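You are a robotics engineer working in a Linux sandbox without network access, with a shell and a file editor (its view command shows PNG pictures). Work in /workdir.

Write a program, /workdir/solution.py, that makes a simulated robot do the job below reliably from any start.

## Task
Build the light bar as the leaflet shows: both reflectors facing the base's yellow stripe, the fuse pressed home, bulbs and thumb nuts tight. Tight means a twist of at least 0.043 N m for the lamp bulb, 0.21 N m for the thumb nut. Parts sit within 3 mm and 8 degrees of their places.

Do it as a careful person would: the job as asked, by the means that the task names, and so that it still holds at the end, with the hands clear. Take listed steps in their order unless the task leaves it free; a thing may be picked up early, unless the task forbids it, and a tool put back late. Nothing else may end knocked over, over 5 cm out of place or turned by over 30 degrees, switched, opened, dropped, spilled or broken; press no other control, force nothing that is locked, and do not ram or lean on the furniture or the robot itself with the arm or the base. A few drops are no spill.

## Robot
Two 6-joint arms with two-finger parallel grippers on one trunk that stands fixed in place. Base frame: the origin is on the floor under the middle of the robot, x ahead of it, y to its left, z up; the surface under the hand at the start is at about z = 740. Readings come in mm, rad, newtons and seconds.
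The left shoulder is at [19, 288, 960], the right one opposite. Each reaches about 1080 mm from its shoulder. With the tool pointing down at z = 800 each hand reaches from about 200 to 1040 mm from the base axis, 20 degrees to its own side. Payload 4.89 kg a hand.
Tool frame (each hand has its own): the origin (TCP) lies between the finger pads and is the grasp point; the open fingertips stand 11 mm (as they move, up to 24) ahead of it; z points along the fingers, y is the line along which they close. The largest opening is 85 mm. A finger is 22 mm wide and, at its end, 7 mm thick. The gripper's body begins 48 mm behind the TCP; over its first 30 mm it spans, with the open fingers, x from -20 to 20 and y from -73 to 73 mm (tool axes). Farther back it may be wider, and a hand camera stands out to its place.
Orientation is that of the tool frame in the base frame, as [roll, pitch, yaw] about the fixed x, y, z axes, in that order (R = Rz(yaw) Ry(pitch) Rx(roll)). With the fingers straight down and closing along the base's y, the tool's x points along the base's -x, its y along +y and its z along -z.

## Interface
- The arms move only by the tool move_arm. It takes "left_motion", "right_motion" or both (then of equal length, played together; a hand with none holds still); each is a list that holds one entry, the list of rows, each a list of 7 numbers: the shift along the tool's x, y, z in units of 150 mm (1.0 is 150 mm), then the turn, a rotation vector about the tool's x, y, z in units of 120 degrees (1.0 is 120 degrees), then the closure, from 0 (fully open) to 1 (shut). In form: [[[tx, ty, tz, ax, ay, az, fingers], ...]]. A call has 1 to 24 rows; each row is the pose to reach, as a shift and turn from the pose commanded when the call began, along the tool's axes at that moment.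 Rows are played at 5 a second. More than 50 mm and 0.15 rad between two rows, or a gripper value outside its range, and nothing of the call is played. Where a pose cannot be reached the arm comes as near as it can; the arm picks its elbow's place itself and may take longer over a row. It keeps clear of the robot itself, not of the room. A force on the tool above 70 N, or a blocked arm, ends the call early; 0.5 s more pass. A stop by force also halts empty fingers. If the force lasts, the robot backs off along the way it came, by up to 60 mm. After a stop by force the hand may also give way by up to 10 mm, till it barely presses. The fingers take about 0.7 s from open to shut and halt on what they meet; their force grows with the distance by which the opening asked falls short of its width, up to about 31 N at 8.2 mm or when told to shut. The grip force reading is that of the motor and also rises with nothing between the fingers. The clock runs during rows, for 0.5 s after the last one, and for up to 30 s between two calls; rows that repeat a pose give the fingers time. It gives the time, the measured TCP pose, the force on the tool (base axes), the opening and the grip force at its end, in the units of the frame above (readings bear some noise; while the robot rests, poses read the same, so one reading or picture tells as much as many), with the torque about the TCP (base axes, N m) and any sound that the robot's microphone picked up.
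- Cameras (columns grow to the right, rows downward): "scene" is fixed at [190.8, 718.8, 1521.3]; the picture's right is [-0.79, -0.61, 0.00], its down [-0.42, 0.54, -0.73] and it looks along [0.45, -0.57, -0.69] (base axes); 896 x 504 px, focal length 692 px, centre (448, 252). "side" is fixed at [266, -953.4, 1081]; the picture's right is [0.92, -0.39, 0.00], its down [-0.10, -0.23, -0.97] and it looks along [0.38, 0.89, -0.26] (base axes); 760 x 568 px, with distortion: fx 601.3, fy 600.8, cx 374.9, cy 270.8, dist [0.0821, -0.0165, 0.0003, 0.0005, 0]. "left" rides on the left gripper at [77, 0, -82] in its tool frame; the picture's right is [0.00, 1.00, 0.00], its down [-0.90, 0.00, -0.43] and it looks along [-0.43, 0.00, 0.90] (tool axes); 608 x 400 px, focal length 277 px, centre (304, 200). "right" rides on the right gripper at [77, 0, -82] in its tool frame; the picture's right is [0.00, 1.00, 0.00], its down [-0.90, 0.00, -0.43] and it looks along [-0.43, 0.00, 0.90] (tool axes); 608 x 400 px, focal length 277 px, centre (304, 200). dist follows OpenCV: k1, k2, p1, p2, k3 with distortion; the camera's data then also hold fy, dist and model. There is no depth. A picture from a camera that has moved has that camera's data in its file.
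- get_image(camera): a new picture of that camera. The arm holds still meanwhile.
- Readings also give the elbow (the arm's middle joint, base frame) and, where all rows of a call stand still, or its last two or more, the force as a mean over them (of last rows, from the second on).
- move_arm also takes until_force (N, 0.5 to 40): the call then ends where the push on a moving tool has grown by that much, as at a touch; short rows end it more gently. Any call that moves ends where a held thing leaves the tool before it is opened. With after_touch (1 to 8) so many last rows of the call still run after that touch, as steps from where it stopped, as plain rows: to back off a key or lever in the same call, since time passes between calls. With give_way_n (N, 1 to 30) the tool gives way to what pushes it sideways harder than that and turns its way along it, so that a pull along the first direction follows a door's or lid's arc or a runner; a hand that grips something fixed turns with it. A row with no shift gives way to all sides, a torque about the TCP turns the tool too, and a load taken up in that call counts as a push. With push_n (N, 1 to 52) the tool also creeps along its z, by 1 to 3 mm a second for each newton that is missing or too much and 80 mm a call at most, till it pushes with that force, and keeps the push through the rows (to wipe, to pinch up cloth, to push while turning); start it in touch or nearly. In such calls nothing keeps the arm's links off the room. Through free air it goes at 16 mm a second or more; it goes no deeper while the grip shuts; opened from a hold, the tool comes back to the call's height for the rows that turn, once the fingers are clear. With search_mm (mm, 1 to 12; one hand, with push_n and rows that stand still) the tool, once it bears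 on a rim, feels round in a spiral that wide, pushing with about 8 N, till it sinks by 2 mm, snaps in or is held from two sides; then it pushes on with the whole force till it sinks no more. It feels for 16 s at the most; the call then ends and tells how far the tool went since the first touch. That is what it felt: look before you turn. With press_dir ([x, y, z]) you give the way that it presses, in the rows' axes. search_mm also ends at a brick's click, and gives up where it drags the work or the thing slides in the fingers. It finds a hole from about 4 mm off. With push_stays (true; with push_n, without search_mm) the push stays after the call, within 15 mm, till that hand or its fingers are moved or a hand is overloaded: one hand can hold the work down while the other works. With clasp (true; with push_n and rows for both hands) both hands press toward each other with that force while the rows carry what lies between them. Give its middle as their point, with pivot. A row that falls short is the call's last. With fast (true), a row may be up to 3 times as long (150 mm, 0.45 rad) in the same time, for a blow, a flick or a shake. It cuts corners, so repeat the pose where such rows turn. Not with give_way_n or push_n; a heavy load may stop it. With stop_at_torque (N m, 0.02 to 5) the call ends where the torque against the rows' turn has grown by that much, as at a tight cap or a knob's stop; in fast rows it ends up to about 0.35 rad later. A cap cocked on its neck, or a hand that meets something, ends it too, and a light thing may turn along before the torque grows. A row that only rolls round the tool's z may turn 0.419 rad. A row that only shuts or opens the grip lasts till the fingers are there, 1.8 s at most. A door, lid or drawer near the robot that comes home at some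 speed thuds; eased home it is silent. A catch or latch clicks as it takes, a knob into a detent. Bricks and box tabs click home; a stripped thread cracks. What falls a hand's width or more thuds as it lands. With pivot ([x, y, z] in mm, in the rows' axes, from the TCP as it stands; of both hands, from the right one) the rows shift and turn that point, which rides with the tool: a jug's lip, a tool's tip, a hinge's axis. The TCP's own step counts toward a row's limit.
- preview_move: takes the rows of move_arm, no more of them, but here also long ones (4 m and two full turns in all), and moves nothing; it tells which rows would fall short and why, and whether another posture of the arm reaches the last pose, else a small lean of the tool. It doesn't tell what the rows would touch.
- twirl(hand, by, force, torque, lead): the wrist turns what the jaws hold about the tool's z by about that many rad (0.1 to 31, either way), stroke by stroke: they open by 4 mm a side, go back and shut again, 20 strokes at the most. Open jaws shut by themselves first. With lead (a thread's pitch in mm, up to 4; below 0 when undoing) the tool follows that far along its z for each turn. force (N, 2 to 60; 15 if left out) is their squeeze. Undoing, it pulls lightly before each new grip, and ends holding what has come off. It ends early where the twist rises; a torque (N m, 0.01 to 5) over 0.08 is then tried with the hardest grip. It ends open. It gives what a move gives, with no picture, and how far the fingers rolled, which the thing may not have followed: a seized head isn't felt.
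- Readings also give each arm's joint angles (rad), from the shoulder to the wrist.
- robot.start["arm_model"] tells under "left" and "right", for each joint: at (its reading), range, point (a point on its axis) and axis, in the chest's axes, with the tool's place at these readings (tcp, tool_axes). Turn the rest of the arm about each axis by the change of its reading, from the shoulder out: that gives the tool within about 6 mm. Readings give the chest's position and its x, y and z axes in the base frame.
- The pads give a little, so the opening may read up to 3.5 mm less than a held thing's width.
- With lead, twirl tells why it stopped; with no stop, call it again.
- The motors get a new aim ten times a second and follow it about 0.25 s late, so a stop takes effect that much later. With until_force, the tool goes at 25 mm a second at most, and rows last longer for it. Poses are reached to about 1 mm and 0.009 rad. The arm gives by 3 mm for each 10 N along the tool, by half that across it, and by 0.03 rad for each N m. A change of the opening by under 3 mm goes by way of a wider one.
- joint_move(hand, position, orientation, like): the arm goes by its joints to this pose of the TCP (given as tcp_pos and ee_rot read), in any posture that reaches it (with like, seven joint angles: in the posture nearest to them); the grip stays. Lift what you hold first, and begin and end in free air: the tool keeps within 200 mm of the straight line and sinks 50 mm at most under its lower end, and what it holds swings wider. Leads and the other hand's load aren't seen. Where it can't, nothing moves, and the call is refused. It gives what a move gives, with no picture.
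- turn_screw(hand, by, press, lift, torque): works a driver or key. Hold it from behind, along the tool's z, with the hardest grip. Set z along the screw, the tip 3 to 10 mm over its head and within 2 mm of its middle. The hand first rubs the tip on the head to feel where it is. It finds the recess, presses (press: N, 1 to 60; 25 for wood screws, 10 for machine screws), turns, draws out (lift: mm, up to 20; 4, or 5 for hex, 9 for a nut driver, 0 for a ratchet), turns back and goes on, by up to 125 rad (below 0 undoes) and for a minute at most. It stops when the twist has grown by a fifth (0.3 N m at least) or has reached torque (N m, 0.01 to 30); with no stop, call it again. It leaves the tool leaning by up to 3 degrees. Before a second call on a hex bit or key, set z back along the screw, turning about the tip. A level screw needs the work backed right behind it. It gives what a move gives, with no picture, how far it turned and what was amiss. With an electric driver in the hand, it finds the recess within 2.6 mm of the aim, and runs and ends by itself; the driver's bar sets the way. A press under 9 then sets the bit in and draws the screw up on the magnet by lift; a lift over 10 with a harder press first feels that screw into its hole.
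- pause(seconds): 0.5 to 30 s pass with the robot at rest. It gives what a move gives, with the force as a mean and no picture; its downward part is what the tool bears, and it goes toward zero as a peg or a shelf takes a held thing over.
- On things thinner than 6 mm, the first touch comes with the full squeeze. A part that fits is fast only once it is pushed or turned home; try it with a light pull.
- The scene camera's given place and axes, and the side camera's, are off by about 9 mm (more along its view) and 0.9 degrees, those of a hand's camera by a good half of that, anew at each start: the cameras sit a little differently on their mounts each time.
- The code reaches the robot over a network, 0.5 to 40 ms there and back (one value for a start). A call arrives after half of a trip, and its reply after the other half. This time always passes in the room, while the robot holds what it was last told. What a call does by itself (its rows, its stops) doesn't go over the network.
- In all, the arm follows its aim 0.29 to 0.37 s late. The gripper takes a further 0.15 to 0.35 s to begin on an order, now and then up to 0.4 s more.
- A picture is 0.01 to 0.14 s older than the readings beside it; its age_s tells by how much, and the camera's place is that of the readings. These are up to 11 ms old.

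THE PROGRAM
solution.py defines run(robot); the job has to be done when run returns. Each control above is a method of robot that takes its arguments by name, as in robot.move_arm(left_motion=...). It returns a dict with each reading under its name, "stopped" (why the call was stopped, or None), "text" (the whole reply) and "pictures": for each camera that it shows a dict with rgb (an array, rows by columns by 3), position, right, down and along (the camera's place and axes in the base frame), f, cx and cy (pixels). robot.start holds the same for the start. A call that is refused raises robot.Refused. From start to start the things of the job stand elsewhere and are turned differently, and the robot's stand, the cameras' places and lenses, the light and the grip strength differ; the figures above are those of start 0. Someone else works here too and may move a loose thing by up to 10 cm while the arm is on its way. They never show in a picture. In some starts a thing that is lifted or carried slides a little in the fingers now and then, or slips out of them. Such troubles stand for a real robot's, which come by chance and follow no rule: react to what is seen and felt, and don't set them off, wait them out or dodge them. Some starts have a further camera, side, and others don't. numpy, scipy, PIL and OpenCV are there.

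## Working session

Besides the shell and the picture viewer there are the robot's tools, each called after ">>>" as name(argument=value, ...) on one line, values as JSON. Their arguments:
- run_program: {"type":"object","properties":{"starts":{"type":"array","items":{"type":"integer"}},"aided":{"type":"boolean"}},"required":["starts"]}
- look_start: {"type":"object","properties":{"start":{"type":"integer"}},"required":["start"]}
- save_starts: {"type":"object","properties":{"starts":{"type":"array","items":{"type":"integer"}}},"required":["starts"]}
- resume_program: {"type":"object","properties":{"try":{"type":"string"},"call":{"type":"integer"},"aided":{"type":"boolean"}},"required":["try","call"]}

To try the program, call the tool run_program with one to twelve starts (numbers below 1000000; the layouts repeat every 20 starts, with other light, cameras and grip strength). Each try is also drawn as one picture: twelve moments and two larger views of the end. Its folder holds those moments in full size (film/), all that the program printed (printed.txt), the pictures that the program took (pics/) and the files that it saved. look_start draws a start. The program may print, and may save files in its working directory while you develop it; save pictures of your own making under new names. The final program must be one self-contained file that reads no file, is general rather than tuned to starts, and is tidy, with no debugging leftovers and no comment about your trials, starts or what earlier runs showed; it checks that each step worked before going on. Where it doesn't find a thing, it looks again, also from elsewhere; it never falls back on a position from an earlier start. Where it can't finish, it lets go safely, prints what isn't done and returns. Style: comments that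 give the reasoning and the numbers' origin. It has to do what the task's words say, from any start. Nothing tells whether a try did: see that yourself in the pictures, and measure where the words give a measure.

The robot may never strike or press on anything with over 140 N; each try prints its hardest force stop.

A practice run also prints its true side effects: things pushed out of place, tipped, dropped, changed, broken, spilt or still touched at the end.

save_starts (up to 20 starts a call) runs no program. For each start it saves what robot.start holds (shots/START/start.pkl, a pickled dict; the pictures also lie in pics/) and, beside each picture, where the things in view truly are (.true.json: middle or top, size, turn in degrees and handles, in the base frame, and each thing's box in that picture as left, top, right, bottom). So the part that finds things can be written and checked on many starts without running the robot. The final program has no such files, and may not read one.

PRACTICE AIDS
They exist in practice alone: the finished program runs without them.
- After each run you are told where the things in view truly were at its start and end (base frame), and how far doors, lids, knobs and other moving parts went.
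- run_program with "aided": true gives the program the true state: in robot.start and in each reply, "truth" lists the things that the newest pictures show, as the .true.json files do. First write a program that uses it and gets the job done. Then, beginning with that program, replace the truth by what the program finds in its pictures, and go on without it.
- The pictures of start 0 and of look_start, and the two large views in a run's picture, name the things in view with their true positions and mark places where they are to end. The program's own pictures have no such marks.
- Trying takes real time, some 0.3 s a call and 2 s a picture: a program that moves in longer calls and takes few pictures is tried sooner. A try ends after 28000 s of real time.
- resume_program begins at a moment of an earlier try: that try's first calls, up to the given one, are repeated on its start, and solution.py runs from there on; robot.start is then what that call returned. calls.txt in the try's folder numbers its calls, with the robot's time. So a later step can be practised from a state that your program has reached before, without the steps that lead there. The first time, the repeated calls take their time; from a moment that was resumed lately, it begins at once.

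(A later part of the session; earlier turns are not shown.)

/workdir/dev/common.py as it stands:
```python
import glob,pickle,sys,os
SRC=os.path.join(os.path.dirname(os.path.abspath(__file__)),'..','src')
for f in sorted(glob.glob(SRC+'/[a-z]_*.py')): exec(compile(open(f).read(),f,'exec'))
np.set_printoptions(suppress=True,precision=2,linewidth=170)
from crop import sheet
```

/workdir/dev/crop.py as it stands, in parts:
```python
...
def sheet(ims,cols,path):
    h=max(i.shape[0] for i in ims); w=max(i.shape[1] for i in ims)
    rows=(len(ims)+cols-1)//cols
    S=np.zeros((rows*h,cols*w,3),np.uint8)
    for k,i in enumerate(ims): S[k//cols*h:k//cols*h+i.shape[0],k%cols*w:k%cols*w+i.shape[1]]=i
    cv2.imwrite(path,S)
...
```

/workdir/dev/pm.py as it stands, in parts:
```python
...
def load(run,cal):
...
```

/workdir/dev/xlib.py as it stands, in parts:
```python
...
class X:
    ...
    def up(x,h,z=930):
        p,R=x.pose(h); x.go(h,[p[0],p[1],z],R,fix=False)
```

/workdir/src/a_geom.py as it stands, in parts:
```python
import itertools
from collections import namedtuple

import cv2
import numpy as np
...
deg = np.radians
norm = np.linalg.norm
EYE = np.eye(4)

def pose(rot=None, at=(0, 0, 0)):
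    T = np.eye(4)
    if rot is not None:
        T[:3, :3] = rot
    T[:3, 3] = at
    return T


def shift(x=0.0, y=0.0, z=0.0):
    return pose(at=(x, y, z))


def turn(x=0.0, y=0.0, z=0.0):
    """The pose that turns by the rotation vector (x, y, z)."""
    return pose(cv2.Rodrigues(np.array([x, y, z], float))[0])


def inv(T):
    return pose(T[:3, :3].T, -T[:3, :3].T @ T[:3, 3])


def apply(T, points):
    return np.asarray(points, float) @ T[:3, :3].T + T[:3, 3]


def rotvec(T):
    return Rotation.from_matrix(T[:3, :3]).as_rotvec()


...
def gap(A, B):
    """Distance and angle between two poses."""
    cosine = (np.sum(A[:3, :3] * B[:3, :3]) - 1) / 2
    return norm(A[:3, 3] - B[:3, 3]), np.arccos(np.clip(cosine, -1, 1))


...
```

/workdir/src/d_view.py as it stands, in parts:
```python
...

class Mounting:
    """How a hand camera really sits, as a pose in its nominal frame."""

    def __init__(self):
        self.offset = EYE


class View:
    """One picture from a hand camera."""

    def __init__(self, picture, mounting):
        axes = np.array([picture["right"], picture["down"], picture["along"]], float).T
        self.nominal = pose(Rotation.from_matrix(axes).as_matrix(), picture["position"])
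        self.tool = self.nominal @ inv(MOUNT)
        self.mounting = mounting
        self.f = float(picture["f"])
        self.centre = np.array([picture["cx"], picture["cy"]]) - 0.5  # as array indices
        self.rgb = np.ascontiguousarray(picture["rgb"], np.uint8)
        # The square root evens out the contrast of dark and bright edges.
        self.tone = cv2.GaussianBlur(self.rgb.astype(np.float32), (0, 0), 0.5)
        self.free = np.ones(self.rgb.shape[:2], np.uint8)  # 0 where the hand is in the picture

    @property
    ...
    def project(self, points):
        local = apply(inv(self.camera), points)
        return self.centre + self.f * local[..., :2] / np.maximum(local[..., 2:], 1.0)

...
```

View /workdir/tmp/a.png

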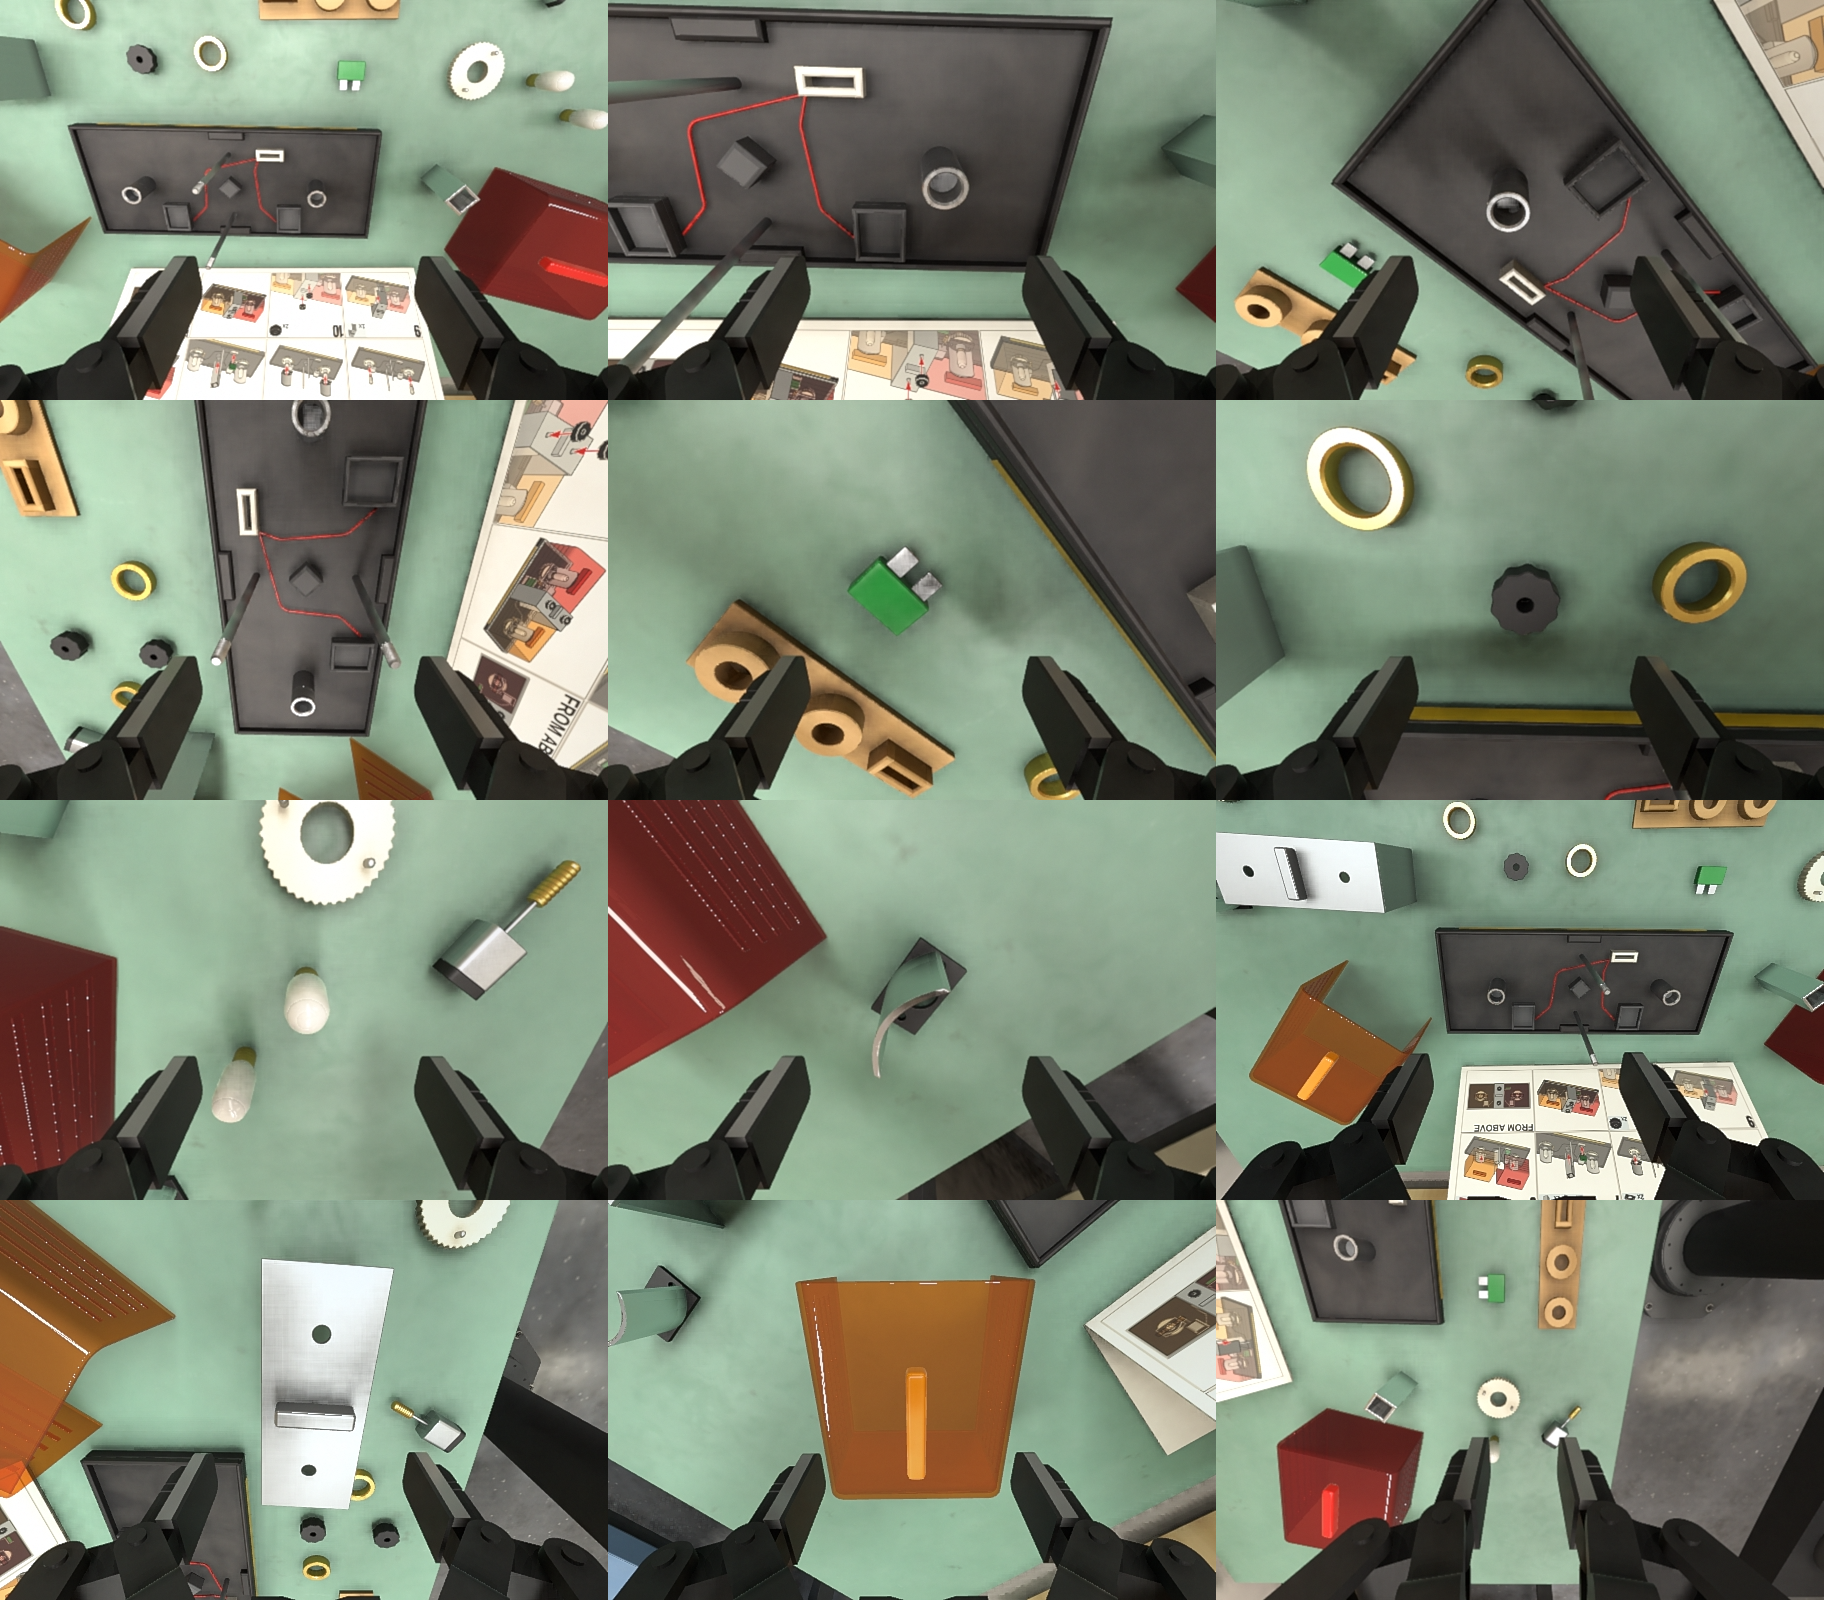

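```bash
cd /workdir && head -40 runs/004_start0/printed.txt; ls runs/004_start0; head -5 runs/004_start0/calls.txt; cat shots/0/pics/*left*.true.json | head -40; ls shots/0/pics
```

```text
go right [ 450 -500 1100] err [ 0.5 -0.1  0.3] [-0.004 -0.002  0.   ] None [0.3, -1.2, 1.5] 2.1 []
rel [0, 0, 0] (0, 0, 0) 1 0 {} got [-0.1 -0.1  0.1] [0. 0. 0.] abs [ 545.8  127.1 1065.4] [-0.001 -0.     0.001] 3.0
rel [0, 0, 0] (0, 0, 0) 1 0 {} got [0.  0.1 0. ] [0. 0. 0.] abs [ 545.8  127.2 1065.4] [-0.001 -0.     0.001] 3.9
rel [0, 0, 0] (0, 0, 0) 1 0 {} got [-0.  -0.1 -0. ] [0. 0. 0.] abs [ 545.8  127.1 1065.4] [-0.001 -0.     0.001] 4.7
rel [0, 0, 0.3] (0, 0, 0) 1 0 {} got [0. 0. 0.] [0. 0. 0.] abs [ 545.8  127.1 1065.4] [-0.001 -0.     0.001] 5.6
rel [0, 0, -0.3] (0, 0, 0) 1 0 {} got [0.  0.1 0. ] [0. 0. 0.] abs [ 545.8  127.2 1065.4] [-0.001 -0.     0.001] 6.4
rel [0, 0, 0.3] (0, 0, 0) 1 0 {} got [ 0.5 -0.9  0.9] [0. 0. 0.] abs [ 545.3  126.3 1064.5] [-0.001 -0.     0.001] 7.3
rel [0, 0, -0.3] (0, 0, 0) 1 0 {} got [-0.1  0.4 -1.2] [0. 0. 0.] abs [ 545.4  126.7 1065.7] [-0.001 -0.     0.001] 8.2
rel [0, 0, 1] (0, 0, 0) 1 0 {} got [-1.1  0.6  1. ] [0. 0. 0.] abs [ 546.5  127.3 1064.7] [-0.001 -0.     0.001] 9.0
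rel [0, 0, -1] (0, 0, 0) 1 0 {} got [ 0.3  0.  -0.8] [0. 0. 0.] abs [ 546.2  127.3 1065.5] [-0.001 -0.     0.001] 9.9
rel [0, 0, 1] (0, 0, 0) 1 0 {} got [-0.1 -0.1  1.5] [0. 0. 0.] abs [ 546.3  127.2 1064. ] [-0.001 -0.     0.001] 10.8
rel [0, 0, -1] (0, 0, 0) 1 0 {} got [ 0.2  0.1 -1.1] [0. 0. 0.] abs [ 546.1  127.3 1065.1] [-0.001 -0.     0.001] 11.6
rel [0, 0, 3] (0, 0, 0) 1 0 {} got [0.1 0.1 3. ] [0. 0. 0.] abs [ 546.   127.4 1062.1] [-0.001 -0.     0.001] 12.5
rel [0, 0, -3] (0, 0, 0) 1 0 {} got [ 0.1 -0.2 -3.7] [0. 0. 0.] abs [ 545.9  127.2 1065.8] [-0.001 -0.     0.001] 13.3
rel [0, 0, 3] (0, 0, 0) 1 0 {} got [-0.2  0.1  3. ] [0. 0. 0.] abs [ 546.1  127.3 1062.8] [-0.001 -0.     0.001] 14.2
rel [0, 0, -3] (0, 0, 0) 1 0 {} got [-0.1  0.  -3.1] [0. 0. 0.] abs [ 546.2  127.3 1065.9] [-0.001 -0.     0.001] 15.1
rel [0, 0, 10] (0, 0, 0) 1 0 {} got [-0.5 -0.7 10.8] [0. 0. 0.] abs [ 546.7  126.6 1055.1] [-0.001 -0.     0.001] 15.9
rel [0, 0, -10] (0, 0, 0) 1 0 {} got [ 1.  -0.5 -9.4] [0. 0. 0.] abs [ 545.7  126.1 1064.5] [-0.001 -0.     0.001] 16.8
rel [0, 0, 10] (0, 0, 0) 1 0 {} got [-0.8  0.5  9.8] [0. 0. 0.] abs [ 546.5  126.6 1054.7] [-0.001 -0.     0.001] 17.6
rel [0, 0, -10] (0, 0, 0) 1 0 {} got [  1.1   0.3 -11.4] [0. 0. 0.] abs [ 545.4  126.9 1066.1] [-0.001 -0.     0.001] 18.5
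rel [0, 0, 40] (0, 0, 0) 1 0 {} got [-0.6 -0.1 40.3] [0. 0. 0.] abs [ 546.   126.8 1025.8] [-0.001 -0.     0.001] 19.4
rel [0, 0, -40] (0, 0, 0) 1 0 {} got [  0.9  -0.7 -39.3] [ 0.    -0.002 -0.   ] abs [ 545.1  126.1 1065.1] [-0.001 -0.002  0.001] 20.2
rel [0, 0, 40] (0, 0, 0) 1 0 {} got [-1.4 -1.4 38.6] [-0.     0.002  0.   ] abs [ 546.6  124.7 1026.5] [-0.001 -0.     0.001] 21.1
rel [0, 0, -40] (0, 0, 0) 1 0 {} got [ -0.8   0.9 -40.7] [ 0.    -0.002 -0.   ] abs [ 547.4  125.6 1067.2] [-0.001 -0.002  0.001] 22.0
rel [0.3, 0, 0] (0, 0, 0) 1 0 {} got [0.6 0.5 0.7] [-0.     0.002  0.   ] abs [ 546.8  126.1 1066.5] [-0.001 -0.     0.001] 22.8
rel [-0.3, 0, 0] (0, 0, 0) 1 0 {} got [-0.1 -0.2 -0.1] [0. 0. 0.] abs [ 546.9  125.9 1066.6] [-0.001 -0.     0.001] 23.7
rel [1, 0, 0] (0, 0, 0) 1 0 {} got [0.9 0.9 1. ] [0. 0. 0.] abs [ 546.   126.8 1065.6] [-0.001 -0.     0.001] 24.6
rel [-1, 0, 0] (0, 0, 0) 1 0 {} got [-0.  -0.1 -0. ] [0. 0. 0.] abs [ 546.   126.7 1065.6] [-0.001 -0.     0.001] 25.4
rel [3, 0, 0] (0, 0, 0) 1 0 {} got [2.8 0.2 0.4] [0. 0. 0.] abs [ 543.2  126.9 1065.2] [-0.001 -0.     0.001] 26.4
rel [-3, 0, 0] (0, 0, 0) 1 0 {} got [-2.9 -0.2  0.6] [0. 0. 0.] abs [ 546.1  126.7 1064.6] [-0.001 -0.     0.001] 27.3
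rel [0, 0, 40] (0, 0, 0) 4 3 {} got [ 0.2  0.8 39.5] [0. 0. 0.] abs [ 545.9  127.5 1025.1] [-0.001 -0.     0.001] 29.3
rel [0, 0, 0] (0, 0, 0) 1 0 {} got [ 0.1 -0.  -0. ] [0. 0. 0.] abs [ 545.8  127.5 1025.1] [-0.001 -0.     0.001] 30.2
rel [0, 0, -40] (0, 0, 0) 4 0 {'until_force': 5} got [ -0.6  -0.6 -40.1] [0. 0. 0.] abs [ 546.4  126.9 1065.2] [-0.001 -0.     0.001] 32.5
rel [0, 0, 40] (0, 0, 0) 4 3 {} got [ 0.1  0.1 39.4] [0. 0. 0.] abs [ 546.3  127.  1025.8] [-0.001 -0.     0.001] 34.5
rel [0, 0, 0] (0, 0, 0) 1 0 {} got [-0.1  0.   0. ] [0. 0. 0.] abs [ 546.4  127.  1025.8] [-0.001 -0.     0.001] 35.4
rel [0, 0, -40] (0, 0, 0) 4 0 {'until_force': 5} got [  1.   -0.3 -39.8] [0. 0. 0.] abs [ 545.4  126.7 1065.6] [-0.001 -0.     0.001] 37.6
go left [700  30 950] err [ 0.1 -0.4  1.6] [-0.002  0.002  0.001] None [-0.7, 0.5, -0.3] 39.5 []
go left [700  30 950] err [ 0.6  0.6 -0.6] [-0.001 -0.     0.001] None [0.1, -0.3, -0.3] 40.4 []
go left [700  30 950] err [-0.3 -0.3 -0.5] [-0.001 -0.     0.001] None [0.1, -0.1, -1.4] 41.2 []
go left [706.7  40.  900. ] err [ 0.7  0.6 -1. ] [-0.001  0.002  0.001] None [-0.2, 0.5, -0.1] 42.3 []
calls.txt
film
film.png
log.pkl
pics
printed.txt
solution.py
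1 2.1 s move_arm
2 3.0 s move_arm
3 3.9 s move_arm
4 4.7 s move_arm
5 5.6 s move_arm
{"time_s": 0.0, "things": [{"name": "light bar base", "centre": [719.0, -56.0, 802.0], "size": [356.0, 144.0, 125.0], "yaw": -91.0, "tilt": 0, "foot_top_z": [740.0, 865.0], "box": [69, 190, 304, 274]}, {"name": "thrust bush", "centre": [573.0, -63.0, 745.0], "size": [33.0, 33.0, 10.0], "yaw": -31.0, "tilt": 0, "foot_top_z": [740.0, 750.0], "box": [162, 134, 188, 158]}, {"name": "gear wheel", "centre": [591.0, 219.0, 749.0], "size": [56.0, 56.0, 18.0], "yaw": -32.0, "tilt": 0, "foot_top_z": [740.0, 758.0], "box": [349, 138, 388, 177]}, {"name": "worm motor", "centre": [505.0, 258.0, 749.0], "size": [24.0, 67.0, 19.0], "yaw": -35.0, "tilt": 0, "foot_top_z": [740.0, 759.0], "box": [384, 77, 431, 119]}, {"name": "lamp reflector", "centre": [729.0, 476.0, 770.0], "size": [54.0, 34.0, 60.0], "yaw": -170.0, "tilt": 0, "foot_top_z": [740.0, 800.0], "box": [500, 221, 540, 272]}, {"name": "lens dome", "centre": [784.0, 327.0, 794.0], "size": [151.0, 132.0, 108.0], "yaw": -107.0, "tilt": 0, "foot_top_z": [740.0, 848.0], "box": [365, 221, 509, 330]}, {"name": "thrust bush", "centre": [534.0, -193.0, 745.0], "size": [33.0, 33.0, 10.0], "yaw": -47.0, "tilt": 0, "foot_top_z": [740.0, 750.0], "box": [61, 105, 91, 131]}, {"name": "gear wheel", "centre": [486.0, -427.0, 749.0], "size": [56.0, 56.0, 18.0], "yaw": -94.0, "tilt": 0, "foot_top_z": [740.0, 758.0]}, {"name": "worm motor", "centre": [483.0, -267.0, 749.0], "size": [24.0, 67.0, 19.0], "yaw": 59.0, "tilt": 0, "foot_top_z": [740.0, 759.0], "box": [0, 49, 21, 103]}, {"name": "lamp reflector", "centre": [602.0, -477.0, 770.0], "size": [54.0, 34.0, 60.0], "yaw": -89.0, "tilt": 0, "foot_top_z": [740.0, 800.0]}, {"name": "lens dome", "centre": [783.0, -358.0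, 794.0], "size": [151.0, 132.0, 108.0], "yaw": -42.0, "tilt": 0, "foot_top_z": [740.0, 848.0], "box": [0, 212, 88, 343]}, {"name": "diamond mirror", "centre": [714.0, 201.0, 775.0], "size": [26.0, 26.0, 70.0], "yaw": -42.0, "tilt": 0, "foot_top_z": [740.0, 810.0], "box": [339, 218, 370, 263]}, {"name": "centre cover", "centre": [581.0, -321.0, 790.0], "size": [56.0, 140.0, 100.0], "yaw": -4.0, "tilt": 0, "foot_top_z": [740.0, 840.0], "box": [0, 135, 57, 195]}, {"name": "lamp bulb", "centre": [637.0, 336.0, 764.0], "size": [19.0, 19.0, 48.0], "yaw": 69.0, "tilt": 0, "foot_top_z": [740.0, 788.0], "box": [437, 182, 460, 203]}, {"name": "thumb nut", "centre": [578.0, -135.0, 748.0], "size": [28.0, 28.0, 16.0], "yaw": 84.0, "tilt": 0, "foot_top_z": [740.0, 756.0], "box": [112, 140, 136, 160]}, {"name": "lamp bulb", "centre": [599.0, 285.0, 764.0], "size": [19.0, 19.0, 48.0], "yaw": -101.0, "tilt": 0, "foot_top_z": [740.0, 788.0], "box": [407, 158, 429, 178]}]}000_left.json
000_left.png
000_left.true.json
000_right.json
000_right.png
000_right.true.json
000_scene.json
000_scene.png
000_scene.true.json
000_side.json
000_side.png
000_side.true.json
```

```bash
cd /workdir && df -h . | tail -1; ls runs/005_start0/pics | head; du -sh runs/*; cat runs/005_start0/pics/$(ls runs/005_start0/pics | grep -v true | grep json | tail -1); python - <<'E'
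import pickle,cv2,numpy as np,glob
L=pickle.load(open('/workdir/runs/005_start0/log.pkl','rb'))
f=sorted(glob.glob('/workdir/runs/005_start0/pics/*.png'));print(len(f),len(L),f[-1])
print(np.abs(cv2.imread(f[-1])[:,:,::-1].astype(int)-L[-1]['reply']['pictures']['right']['rgb']).max())
print({k:v for k,v in L[-1]['reply']['pictures']['right'].items() if k!='rgb'})
E
```

```text
/dev/vda        252G  1.7G   80G   3% /
000_left.json
000_left.png
000_right.json
000_right.png
000_scene.json
000_scene.png
000_side.json
000_side.png
010_right.json
010_right.png
1.8M	runs/002_start15
19M	runs/003_start0
69M	runs/004_start0
57M	runs/005_start0
{"position": [841.5, -408.8, 981.9], "right": [-0.6693, -0.743, -0.005], "down": [-0.6727, 0.6031, 0.4287], "along": [-0.3155, 0.2903, -0.9035], "f": 277.0, "cx": 304.0, "cy": 200.0, "age_s": 0.112}54 50 /workdir/runs/005_start0/pics/230_right.png
0
{'position': array([ 841.5, -408.8,  981.9]), 'right': array([-0.6693, -0.743 , -0.005 ]), 'down': array([-0.6727,  0.6031,  0.4287]), 'along': array([-0.3155,  0.2903, -0.9035]), 'f': 277.0, 'cx': 304.0, 'cy': 200.0, 'age_s': 0.112}
```

```bash
cd /workdir && cat > src/b_shape.py <<'E'
# ---------------------------------------------------------------------------
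# Shapes: solids whose edges are sought in the pictures
# ---------------------------------------------------------------------------

# A solid is a stack of closed rings joined by quads; a hole is one taken away.
# Its weight tells how much its edges count in a fit.
Solid = namedtuple("Solid", "rings colour hole weight")


def circle(r, n=24):
    a = np.arange(n) * 2 * np.pi / n
    # The corners stand a little out, so that the outline is right on average.
    return np.c_[np.cos(a), np.sin(a)] * np.reshape(r, (-1, 1)) * (1 + (np.pi / n) ** 2 / 3)


def rect(w, h, r=0.0):
    """A rectangle about the origin, with corners rounded by r."""
    corners = np.array([[1, 1], [-1, 1], [-1, -1], [1, -1]]) * [w / 2 - r, h / 2 - r]
    if not r:
        return corners
    a = (np.arange(4)[:, None] + np.linspace(0, 1, 5)) * np.pi / 2
    return (corners[:, None] + r * np.stack([np.cos(a), np.sin(a)], -1)).reshape(-1, 2)


def loft(sections, colour, at=EYE, hole=False, weight=1.0):
    """A solid through (outline, z) sections, from the bottom up."""
    rings = [apply(at, np.c_[outline, np.full(len(outline), z)]) for outline, z in sections]
    return Solid(np.array(rings), colour, hole, weight)


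def prism(outline, z0, z1, colour, **options):
    return loft([(outline, z0), (outline, z1)], colour, **options)


def lathe(profile, colour, n=24, **options):
    return loft([(circle(r, n), z) for r, z in profile], colour, **options)


def faces(solid):
    """The triangles of a solid's wall, and those of its two caps, all turned outward."""
    here, ahead = solid.rings, np.roll(solid.rings, -1, 1)
    wall = np.concatenate([np.stack(corners, 2).reshape(-1, 3, 3) for corners in
                           ((here[:-1], ahead[:-1], ahead[1:]), (here[:-1], ahead[1:], here[1:]))])
    hub = np.broadcast_to(here.mean(1, keepdims=True), here.shape)
    return wall, np.concatenate([np.stack([hub[0], ahead[0], here[0]], 1), np.stack([hub[-1], here[-1], ahead[-1]], 1)])


def areas(triangles):
    """Each triangle's normal, as long as its area."""
    return np.cross(triangles[:, 1] - triangles[:, 0], triangles[:, 2] - triangles[:, 0]) / 2


class Shape:
    """Points along the edges and on the skin of some solids, and the triangles that can hide them."""

    CREASE = np.cos(deg(50))  # flatter edges show only where they form the outline

    def __init__(self, solids, spacing=1.5):
        self.solids = solids
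        edges, triangles, signs = [], [], []
        for number, solid in enumerate(solids):
            here, ahead = solid.rings, np.roll(solid.rings, -1, 1)
            sense = -1 if solid.hole else 1
            sides = sense * unit(np.cross(ahead[:-1] - here[:-1], here[1:] - here[:-1]))
            axis = unit(np.cross(here[0], ahead[0]).sum(0))
            cap = np.broadcast_to(axis, here[:1].shape)
            bands = np.concatenate([-cap, sides, cap])
            for group in ((here, ahead, bands[:-1], bands[1:]),
                          (here[:-1], here[1:], sides, np.roll(sides, 1, 1))):
                rows = np.concatenate(group, -1).reshape(-1, 12)
                edges.append(np.c_[rows, np.tile([solid.weight, number], (len(rows), 1))])
            # Caps are fans of signed triangles: dents and holes then count against the rest.
            wall, caps = faces(solid)
            triangles += [wall, caps]
            signs += [np.ones(len(wall)), sense * np.sign(areas(caps) @ axis) * np.repeat([-1, 1], len(caps) // 2)]
        self.owner = np.repeat(np.arange(len(signs)) // 2, [len(s) for s in signs])
        self.whole = np.concatenate([np.full(len(s), s.min() > 0) for s in signs])
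        self.triangles, self.signs = np.concatenate(triangles), np.concatenate(signs)

        edges = np.concatenate(edges)
        length = norm(edges[:, 3:6] - edges[:, :3], axis=1)
        counts = np.maximum(1, np.round(length / spacing)).astype(int)
        part = np.concatenate([(np.arange(n) + 0.5) / n for n in counts])[:, None]
        self.length = np.repeat(length / counts, counts)
        edges = np.repeat(edges, counts, 0)
        self.points = edges[:, :3] * (1 - part) + edges[:, 3:6] * part
        self.tangents = unit(edges[:, 3:6] - edges[:, :3])
        self.normals = edges[:, 6:9], edges[:, 9:12]
        self.crease = np.sum(self.normals[0] * self.normals[1], 1) < self.CREASE
        self.weight, self.solid = edges[:, 12], edges[:, 13].astype(int)
        self.corners = np.concatenate([s.rings.reshape(-1, 3) for s in solids if not s.hole])
        self.middle = (self.corners.min(0) + self.corners.max(0)) / 2
        self.radius = norm(self.corners - self.middle, axis=1).max()

    @cached_property
    def skin(self):
        """Points strewn over the surface, one to 2.5 mm^2 in no order, with their normals and solids."""
        random = np.random.default_rng(0)
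        normals = areas(self.triangles)
        size = norm(normals, axis=1) * self.whole
        pick = random.choice(len(size), int(size.sum() / 2.5), p=size / size.sum())
        points = np.einsum("nk,nki->ni", random.dirichlet((1, 1, 1), len(pick)), self.triangles[pick])
        normals, owner, keep = unit(normals[pick]), self.owner[pick], np.ones(len(pick), bool)
        for number, solid in enumerate(self.solids):
            if solid.hole:  # a hole runs along z through the solids that are listed before it
                normals[owner == number] *= -1
                ring = solid.rings[-1, :, :2]
                inward = (np.roll(ring, -1, 0) - ring)[:, ::-1] * [-1, 1]
                keep &= (owner >= number) | np.any(points[:, :2] @ inward.T < np.sum(ring * inward, 1), 1)
        return points[keep], normals[keep], owner[keep]

    @cached_property
    def cloud(self):
        return np.concatenate([self.points, self.skin[0]])

    def facing(self, eye):
        """The edge points that would show from an eye if nothing stood before them."""
        first, second = (np.sum(n * (eye - self.points), 1) > 0 for n in self.normals)
        return np.flatnonzero(((first != second) | (self.crease & first)) & (self.weight > 0))

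    def hides(self, eye, points):
        """Which points lie behind this shape, seen from an eye; all in the shape's frame."""
        hidden = np.zeros(len(points), bool)
        rays = points - eye
        reach = norm(rays, axis=1)
        rays = rays / reach[:, None]
        centre = self.middle - eye
        near = np.flatnonzero((centre @ centre - (rays @ centre) ** 2 < self.radius ** 2)
                              & (reach > norm(centre) - self.radius))
        if not len(near):
            return hidden
        a, b, c = (self.triangles - eye).transpose(1, 0, 2)
        walls = np.cross([a, b, c], [b, c, a])
        volume = np.sum(a * walls[1], 1)
        walls = (walls * np.sign(volume)[:, None]).transpose(0, 2, 1)
        for chunk in np.array_split(near, len(near) // 100 + 1):
            u, v, w = rays[chunk] @ walls
            # A face must stand 0.4 mm before a point, so that no edge hides itself.
            hits = (u > 0) & (v > 0) & (w > 0) & (abs(volume) < (u + v + w) * (reach[chunk, None] - 0.4))
            hidden[chunk] = hits @ self.signs > 0.5
        return hidden


E
cat > src/c_hand.py <<'E'
# ---------------------------------------------------------------------------
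# The hand's build, in the tool frame (data sheet, and measured in pictures)
# ---------------------------------------------------------------------------

OPEN = 85.0
DOWN = pose(np.diag([-1.0, 1, -1]))
# The hand camera's nominal mount; its axes are the picture's right, down and along.
MOUNT = pose(Rotation.from_matrix([[0, -0.9032, -0.4293], [1, 0, 0], [0, -0.4293, 0.9032]]).as_matrix(), (77, 0, -82))


def tool_pose(at, yaw=0.0, lean=0.0, sway=0.0):
    """The tool pointing down; lean tips the fingers away from the camera's side, sway across."""
    return shift(*at) @ turn(z=yaw) @ turn(y=-lean) @ turn(x=sway) @ DOWN


def tip_of(width):
    """How far the fingertips stand ahead of the TCP: they swing on links 57 mm long."""
    return 24.2 - 57.15 * (1 - np.sqrt(1 - (width / 114.3 - 0.094) ** 2))


def block(x, y, z):
    """A box between the given limits."""
    return prism(rect(np.ptp(x), np.ptp(y)) + [np.mean(x), np.mean(y)], *z, "black")


def finger_solids(width):
    """For each finger: its pad, its shank, its knuckle and the links behind that."""
    tip, face = tip_of(width), width / 2
    solids = []
    for side in (-1, 1):
        def section(x, y0, y1, z):
            return rect(2 * x, y1 - y0) + [0, side * (y0 + y1) / 2], z
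        solids += [loft(sections, "black") for sections in (
            [section(11, face, face + 7, tip - 38), section(11, face, face + 7, tip)],
            [section(8, face, face + 13, tip - 38), section(8, face, face + 12, tip - 6)],
            [section(14, face, face + 31, tip - 44), section(14, face, face + 17, tip - 36)],
            [section(20, 0, 70, -92), section(20, 0, 66 + width / 12, -52),
             section(20, max(face - 4, 0), face + 31, tip - 42)])]
    return solids


@cache
def hand_cloud(width):
    """Points on the hand at an opening, 4 mm apart: too close for a stud to pass between."""
    solids = finger_solids(width) + [
        block((-20, 20), (-40, 40), (-80, -48)), block((-32, 32), (-42, 42), (-104, -78)),
        prism(circle(42, 12), -190, -98, "black"),
        block((-56, -28), (-22, 22), (-122, -82)), block((30, 98), (-22, 22), (-125, -78))]
    points = Shape(solids, 3.0).cloud
    return points[np.unique(np.round(points / 4), axis=0, return_index=True)[1]]


E
cat > src/g_arm.py <<'E'
# ---------------------------------------------------------------------------
# The arms
# ---------------------------------------------------------------------------

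class Trouble(Exception):
    """A step did not go as it should."""


class Arm:
    """One arm: what it can reach, where it is, and the calls that move it."""

    STEP, SWING = 45.0, 0.135  # a row may go 50 mm and 0.15 rad
    SCATTER = 0.45  # mm on each axis, by which a move misses the pose that was asked for

    def __init__(self, robot, side):
        self.robot, self.side = robot, side
        self.sign = 1 if side == "left" else -1
        model = robot.start["arm_model"][side]
        points, axes = np.array(model["point"]), np.array(model["axis"])
        self.root = points[0] @ np.array(robot.start["chest axes"]) + robot.start["chest position"]
        self.offset = (points[6] - points[0]) @ axes[1]
        self.upper, self.fore = (norm(np.cross(points[b] - points[a], axes[1])) for a, b in ((1, 3), (3, 4)))
        self.knuckle = abs((points[6] - points[4]) @ axes[5])
        self.length = abs((model["tcp"] - points[5]) @ axes[6])
        self.roll_limit = model["range"][6][1] - 0.12
        self.mounting = Mounting()
        self.bias = EYE  # the camera's data tell the tool's pose better than the readings do
        self.closure = 0.0
        self.read(robot.start)
        self.aim, self.doubt = self.pose, self.SCATTER ** 2

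    # The arm is built like a UR5: upper arm and forearm swing in one upright plane.

    def wrist(self, at, along):
        """The wrist's middle, the normal of the arm's plane, and the last link's direction."""
        middle = at - self.length * along
        x, y, _ = middle - self.root
        bearing = np.arctan2(y, x) - np.arcsin(np.clip(self.offset / np.hypot(x, y), -1, 1))
        normal = np.array([-np.sin(bearing), np.cos(bearing), 0])
        return middle, normal, unit(cross(along, normal))

    def roll(self, T):
        """The last joint's angle at a pose, apart from its sign."""
        ahead = self.wrist(T[:3, 3], T[:3, 2])[2]
        return np.arctan2(-ahead @ T[:3, 1], -ahead @ T[:3, 0])

    def reaches(self, T):
        """Whether the arm gets there with its elbow still bent and its wrist off its stops."""
        middle, normal, ahead = self.wrist(T[:3, 3], T[:3, 2])
        span = middle - self.knuckle * ahead - self.offset * normal - self.root
        return (230 < norm(span) < self.upper + self.fore - 10 and abs(normal @ T[:3, 2]) < 0.9
                and abs(np.arctan2(-ahead @ T[:3, 1], -ahead @ T[:3, 0])) < self.roll_limit)

    def links(self, T):
        """Points round the wrist and the lower forearm, which are about 110 mm thick."""
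        middle, normal, ahead = self.wrist(T[:3, 3], T[:3, 2])
        knuckle = middle - self.knuckle * ahead
        end = knuckle - self.offset * normal
        spine = np.array([middle, knuckle, (knuckle + end) / 2, end, end + 100 * unit(self.root - end)])
        return (spine[:, None] + 60 * np.r_[np.eye(3), -np.eye(3)]).reshape(-1, 3)

    def line(self, A, B):
        """Poses from A to B, a row apart. The wrist rolls the way that does not pass its stops."""
        rolls = self.roll(A), self.roll(B)

        def between(t):
            at, along = (1 - t) * A[:3, 3] + t * B[:3, 3], unit((1 - t) * A[:3, 2] + t * B[:3, 2])
            ahead = self.wrist(at, along)[2]
            level = pose(np.array([-ahead, cross(ahead, along), along]).T, at)
            return level @ turn(z=-(1 - t) * rolls[0] - t * rolls[1])

        marks = [between(t) for t in np.linspace(0, 1, 5)]
        rows = 4 * np.max([gap(a, b) for a, b in zip(marks, marks[1:])] / np.array([self.STEP, self.SWING]))
        return [between(t) for t in np.linspace(0, 1, int(rows) + 2)[1:]]

    # Calls

    def read(self, reply):
        self.reply = reply
        self.reading = pose(Rotation.from_euler("xyz", reply[self.side + "_ee_rot"]).as_matrix(),
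                            reply[self.side + "_tcp_pos"])
        self.width = reply[self.side + "_grip_width"]
        self.force = np.array(reply[self.side + "_wrist_force"])

    @property
    def pose(self):
        return self.biased(self.reading, self.bias)

    @staticmethod
    def biased(T, bias):
        return pose(bias[:3, :3] @ T[:3, :3], bias[:3, 3] + T[:3, 3])

    def call(self, name, **arguments):
        """A call after which only the readings tell what pose the robot aims at."""
        self.read(getattr(self.robot, name)(**arguments))
        self.aim, self.doubt = self.pose, self.SCATTER ** 2
        return self.reply

    def pause(self, seconds=0.5):
        self.read(self.robot.pause(seconds=seconds))

    def play(self, poses, **options):
        """Move through poses, one to a row. Gives why the arm stopped early, or None."""
        for first in range(0, len(poses), 22):  # so that no row turns by over half a turn
            batch = poses[first:first + 22]
            steps = [inv(self.aim) @ T for T in batch]
            rows = [[*map(float, S[:3, 3] / 150), *map(float, rotvec(S) / deg(120)), self.closure] for S in steps]
            # Rows count from the pose last aimed at. It is not read out, so it is tracked
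            # from the readings, which scatter round it.
            doubt = self.doubt + 0.01 + (0.002 * norm(steps[-1][:3, 3])) ** 2
            stopped = self.call("move_arm", **{self.side + "_motion": [rows]}, **options)["stopped"]
            if stopped:
                return stopped
            if gap(self.pose, batch[-1])[0] < 3 and "push_n" not in options:
                self.aim[:3, 3] += (batch[-1] - self.aim)[:3, 3] * self.SCATTER ** 2 / (doubt + self.SCATTER ** 2)
                self.doubt = 1 / (1 / doubt + 1 / self.SCATTER ** 2)
        return None

    def move(self, *stations):
        """Go along straight lines through free air."""
        poses = []
        for A, B in zip((self.aim,) + stations, stations):
            poses += self.line(A, B) + [B]  # the arm lags, and would cut the corner without a rest
        stopped = self.play(poses)
        distance, angle = gap(self.pose, stations[-1])
        if stopped or distance > 6 or angle > 0.05:
            raise Trouble(f"the {self.side} arm did not get to its pose ({stopped or 'out of reach'})")

    def settle(self, T, within=0.4):
        """Correct the pose until the readings are that near to it in x and y."""
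        for _ in range(12):
            miss = (self.pose - T)[:3, 3]
            if norm(miss[:2]) < within and abs(miss[2]) < 0.9 and gap(self.pose, T)[1] < 0.009:
                break
            self.move(T if gap(self.pose, T)[1] > 0.006 else pose(self.aim[:3, :3], T[:3, 3]))
            within *= 1.06

    def fingers(self, width):
        self.closure = float(np.clip(1 - width / OPEN, 0, 1))
        aim, doubt = self.aim, self.doubt
        self.play([aim, aim])
        self.aim, self.doubt = aim, doubt

    def look(self):
        self.pause()  # a picture is up to 0.14 s older than its camera's data
        view = View(self.robot.get_image(camera=self.side)["pictures"][self.side], self.mounting, self.width)
        before = self.pose
        self.bias = pose(view.tool[:3, :3] @ self.reading[:3, :3].T, (view.tool - self.reading)[:3, 3])
        self.aim = self.pose @ inv(before) @ self.aim
        return view


E
python - <<'E'
import re
p='/workdir/src/a_geom.py';s=open(p).read()
s=s.replace("from collections import namedtuple\n","from collections import namedtuple\nfrom functools import cache, cached_property\n")
s=s.replace("def pose(rot",'''def unit(v):
    return v / np.maximum(norm(v, axis=-1, keepdims=True), 1e-9)


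def cross(a, b):
    """Of two single vectors; many times faster than numpy's."""
    return np.array([a[1] * b[2] - a[2] * b[1], a[2] * b[0] - a[0] * b[2], a[0] * b[1] - a[1] * b[0]])


def pose(rot''')
open(p,'w').write(s)
p='/workdir/src/d_view.py';s=open(p).read()
s=re.sub(r"# The hand camera's nominal mount.*?\n.*?\n\n\n","",s,count=1)
s=s.replace("def __init__(self, picture, mounting):","def __init__(self, picture, mounting, width=OPEN):").replace("self.mounting = mounting\n","self.mounting, self.width = mounting, width\n")
s=s.replace("        # The square root evens out the contrast of dark and bright edges.\n","")
s=s.replace("        self.offset = EYE\n","        self.offset = EYE\n        self.slack = 20  # pixels by which the fingers may be off their computed place\n")
s=s.replace('''        self.free = np.ones(self.rgb.shape[:2], np.uint8)  # 0 where the hand is in the picture
''','''        self.mask_hand()

    def mask_hand(self):
        """Make the map that is 0 where the hand's own fingers are in the picture."""
        self.free = np.ones(self.rgb.shape[:2], np.uint8)
        for solid in finger_solids(self.width):
            corners = self.project(apply(self.tool, solid.rings.reshape(-1, 3)))
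            cv2.fillConvexPoly(self.free, cv2.convexHull(np.round(corners).astype(np.int32)), 0)
        self.free = cv2.erode(self.free, disc(self.mounting.slack))
''')
s=s.replace('class Mounting:','''def disc(radius):
    span = np.arange(-int(radius), int(radius) + 1)
    return (np.hypot(span, span[:, None]) <= radius).astype(np.uint8)


class Mounting:''')
open(p,'w').write(s)
E
mv src/d_view.py src/e_view.py
cd dev && cat > t1.py <<'E'
from pm import *
class R: start=pickle.load(open('../shots/0/start.pkl','rb'))
A={h:Arm(R,h) for h in('left','right')}
print({k:v for k,v in vars(A['right']).items() if k in('root','offset','upper','fore','knuckle','length')})
W=load('005_start0',{'left':[-1,1,7.4,4.5,-5.3,.8],'right':[0]*6})
for v in W[19:42:2]:
    a=A[v.cam];T=v.tool;m,n,ah=a.wrist(T[:3,3],T[:3,2]);s=norm(m-a.knuckle*ah-a.offset*n-a.root)
    print(v.cam,np.array([a.roll(T),np.arccos((s*s-a.upper**2-a.fore**2)/2/a.upper/a.fore)]),v.last[v.cam+'_joint angles'],a.reaches(T),gap(a.line(W[19].tool,T)[-1],T))
ims=[]
for i in (3,5,7,9,11,24):
    v=W[i];v.width=v.last['left_grip_width'];v.mounting.slack=0;v.mask_hand()
    im=cv2.resize((255*(v.rgb[200:,:,::-1]/255)**.6).astype(np.uint8),None,fx=3,fy=3,interpolation=cv2.INTER_CUBIC)
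    for s in finger_solids(v.width):
        c=(v.project(apply(v.tool,s.rings.reshape(-1,3)))-[0,200]+.5)*3-.5
        cv2.polylines(im,[cv2.convexHull(np.round(c).astype(np.int32))],True,(255,0,255),1)
    ims.append(im[120:])
sheet(ims[:4],1,'../tmp/a.png')
print(len(hand_cloud(30)))
E
python t1.py
```

```text
{'root': array([  59.9, -420. ,  959.9]), 'offset': np.float64(134.04969), 'upper': np.float64(424.9388622615476), 'fore': np.float64(392.03447379520406), 'knuckle': np.float64(99.95867999999999), 'length': np.float64(242.00062)}
left [3.06 1.7 ] [0.201, 0.38, 0.0, 1.705, 2.084, 1.482, 3.061] False (np.float64(0.0), np.float64(0.0))
left [3.06 1.7 ] [0.199, 0.386, 0.0, 1.7, 2.082, 1.482, 3.061] False (np.float64(0.0), np.float64(0.0))
left [0.36 1.23] [0.36, 0.679, 0.0, 1.225, 1.904, 1.564, 0.363] True (np.float64(0.0), np.float64(0.0))
left [-2.06  1.11] [0.3, 0.742, 0.0, 1.115, 1.852, 1.569, -2.063] True (np.float64(0.0), np.float64(0.0))
left [-1.13  0.99] [0.44, 0.815, 0.0, 0.988, 1.805, 1.571, -1.133] True (np.float64(0.0), np.float64(0.0))
left [-0.17  0.07] [0.436, 1.272, 0.0, 0.054, 1.04, 1.532, -0.168] False (np.float64(0.0), np.float64(0.0))
left [2.05 0.86] [0.48, 0.883, 0.0, 0.86, 1.738, 1.569, 2.047] True (np.float64(0.0), np.float64(0.0))
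right [-0.23  1.4 ] [0.234, 0.604, 0.0, 1.407, 2.012, 1.571, 0.229] True (np.float64(0.0), np.float64(0.0))
right [-0.17  0.53] [0.185, 1.059, 0.0, 0.534, 1.161, 1.491, 0.171] True (np.float64(0.0), np.float64(0.0))
right [-1.84  1.24] [0.265, 0.703, 0.0, 1.241, 1.948, 1.571, 1.84] True (np.float64(0.0), np.float64(0.0))
right [-0.25  1.42] [0.246, 0.422, 0.0, 1.422, 1.847, 1.567, 0.251] True (np.float64(0.0), np.float64(0.0))
right [2.1  1.51] [0.386, 0.62, 0.0, 1.513, 2.344, 1.96, -2.094] True (np.float64(0.0), np.float64(0.0))
9277
```

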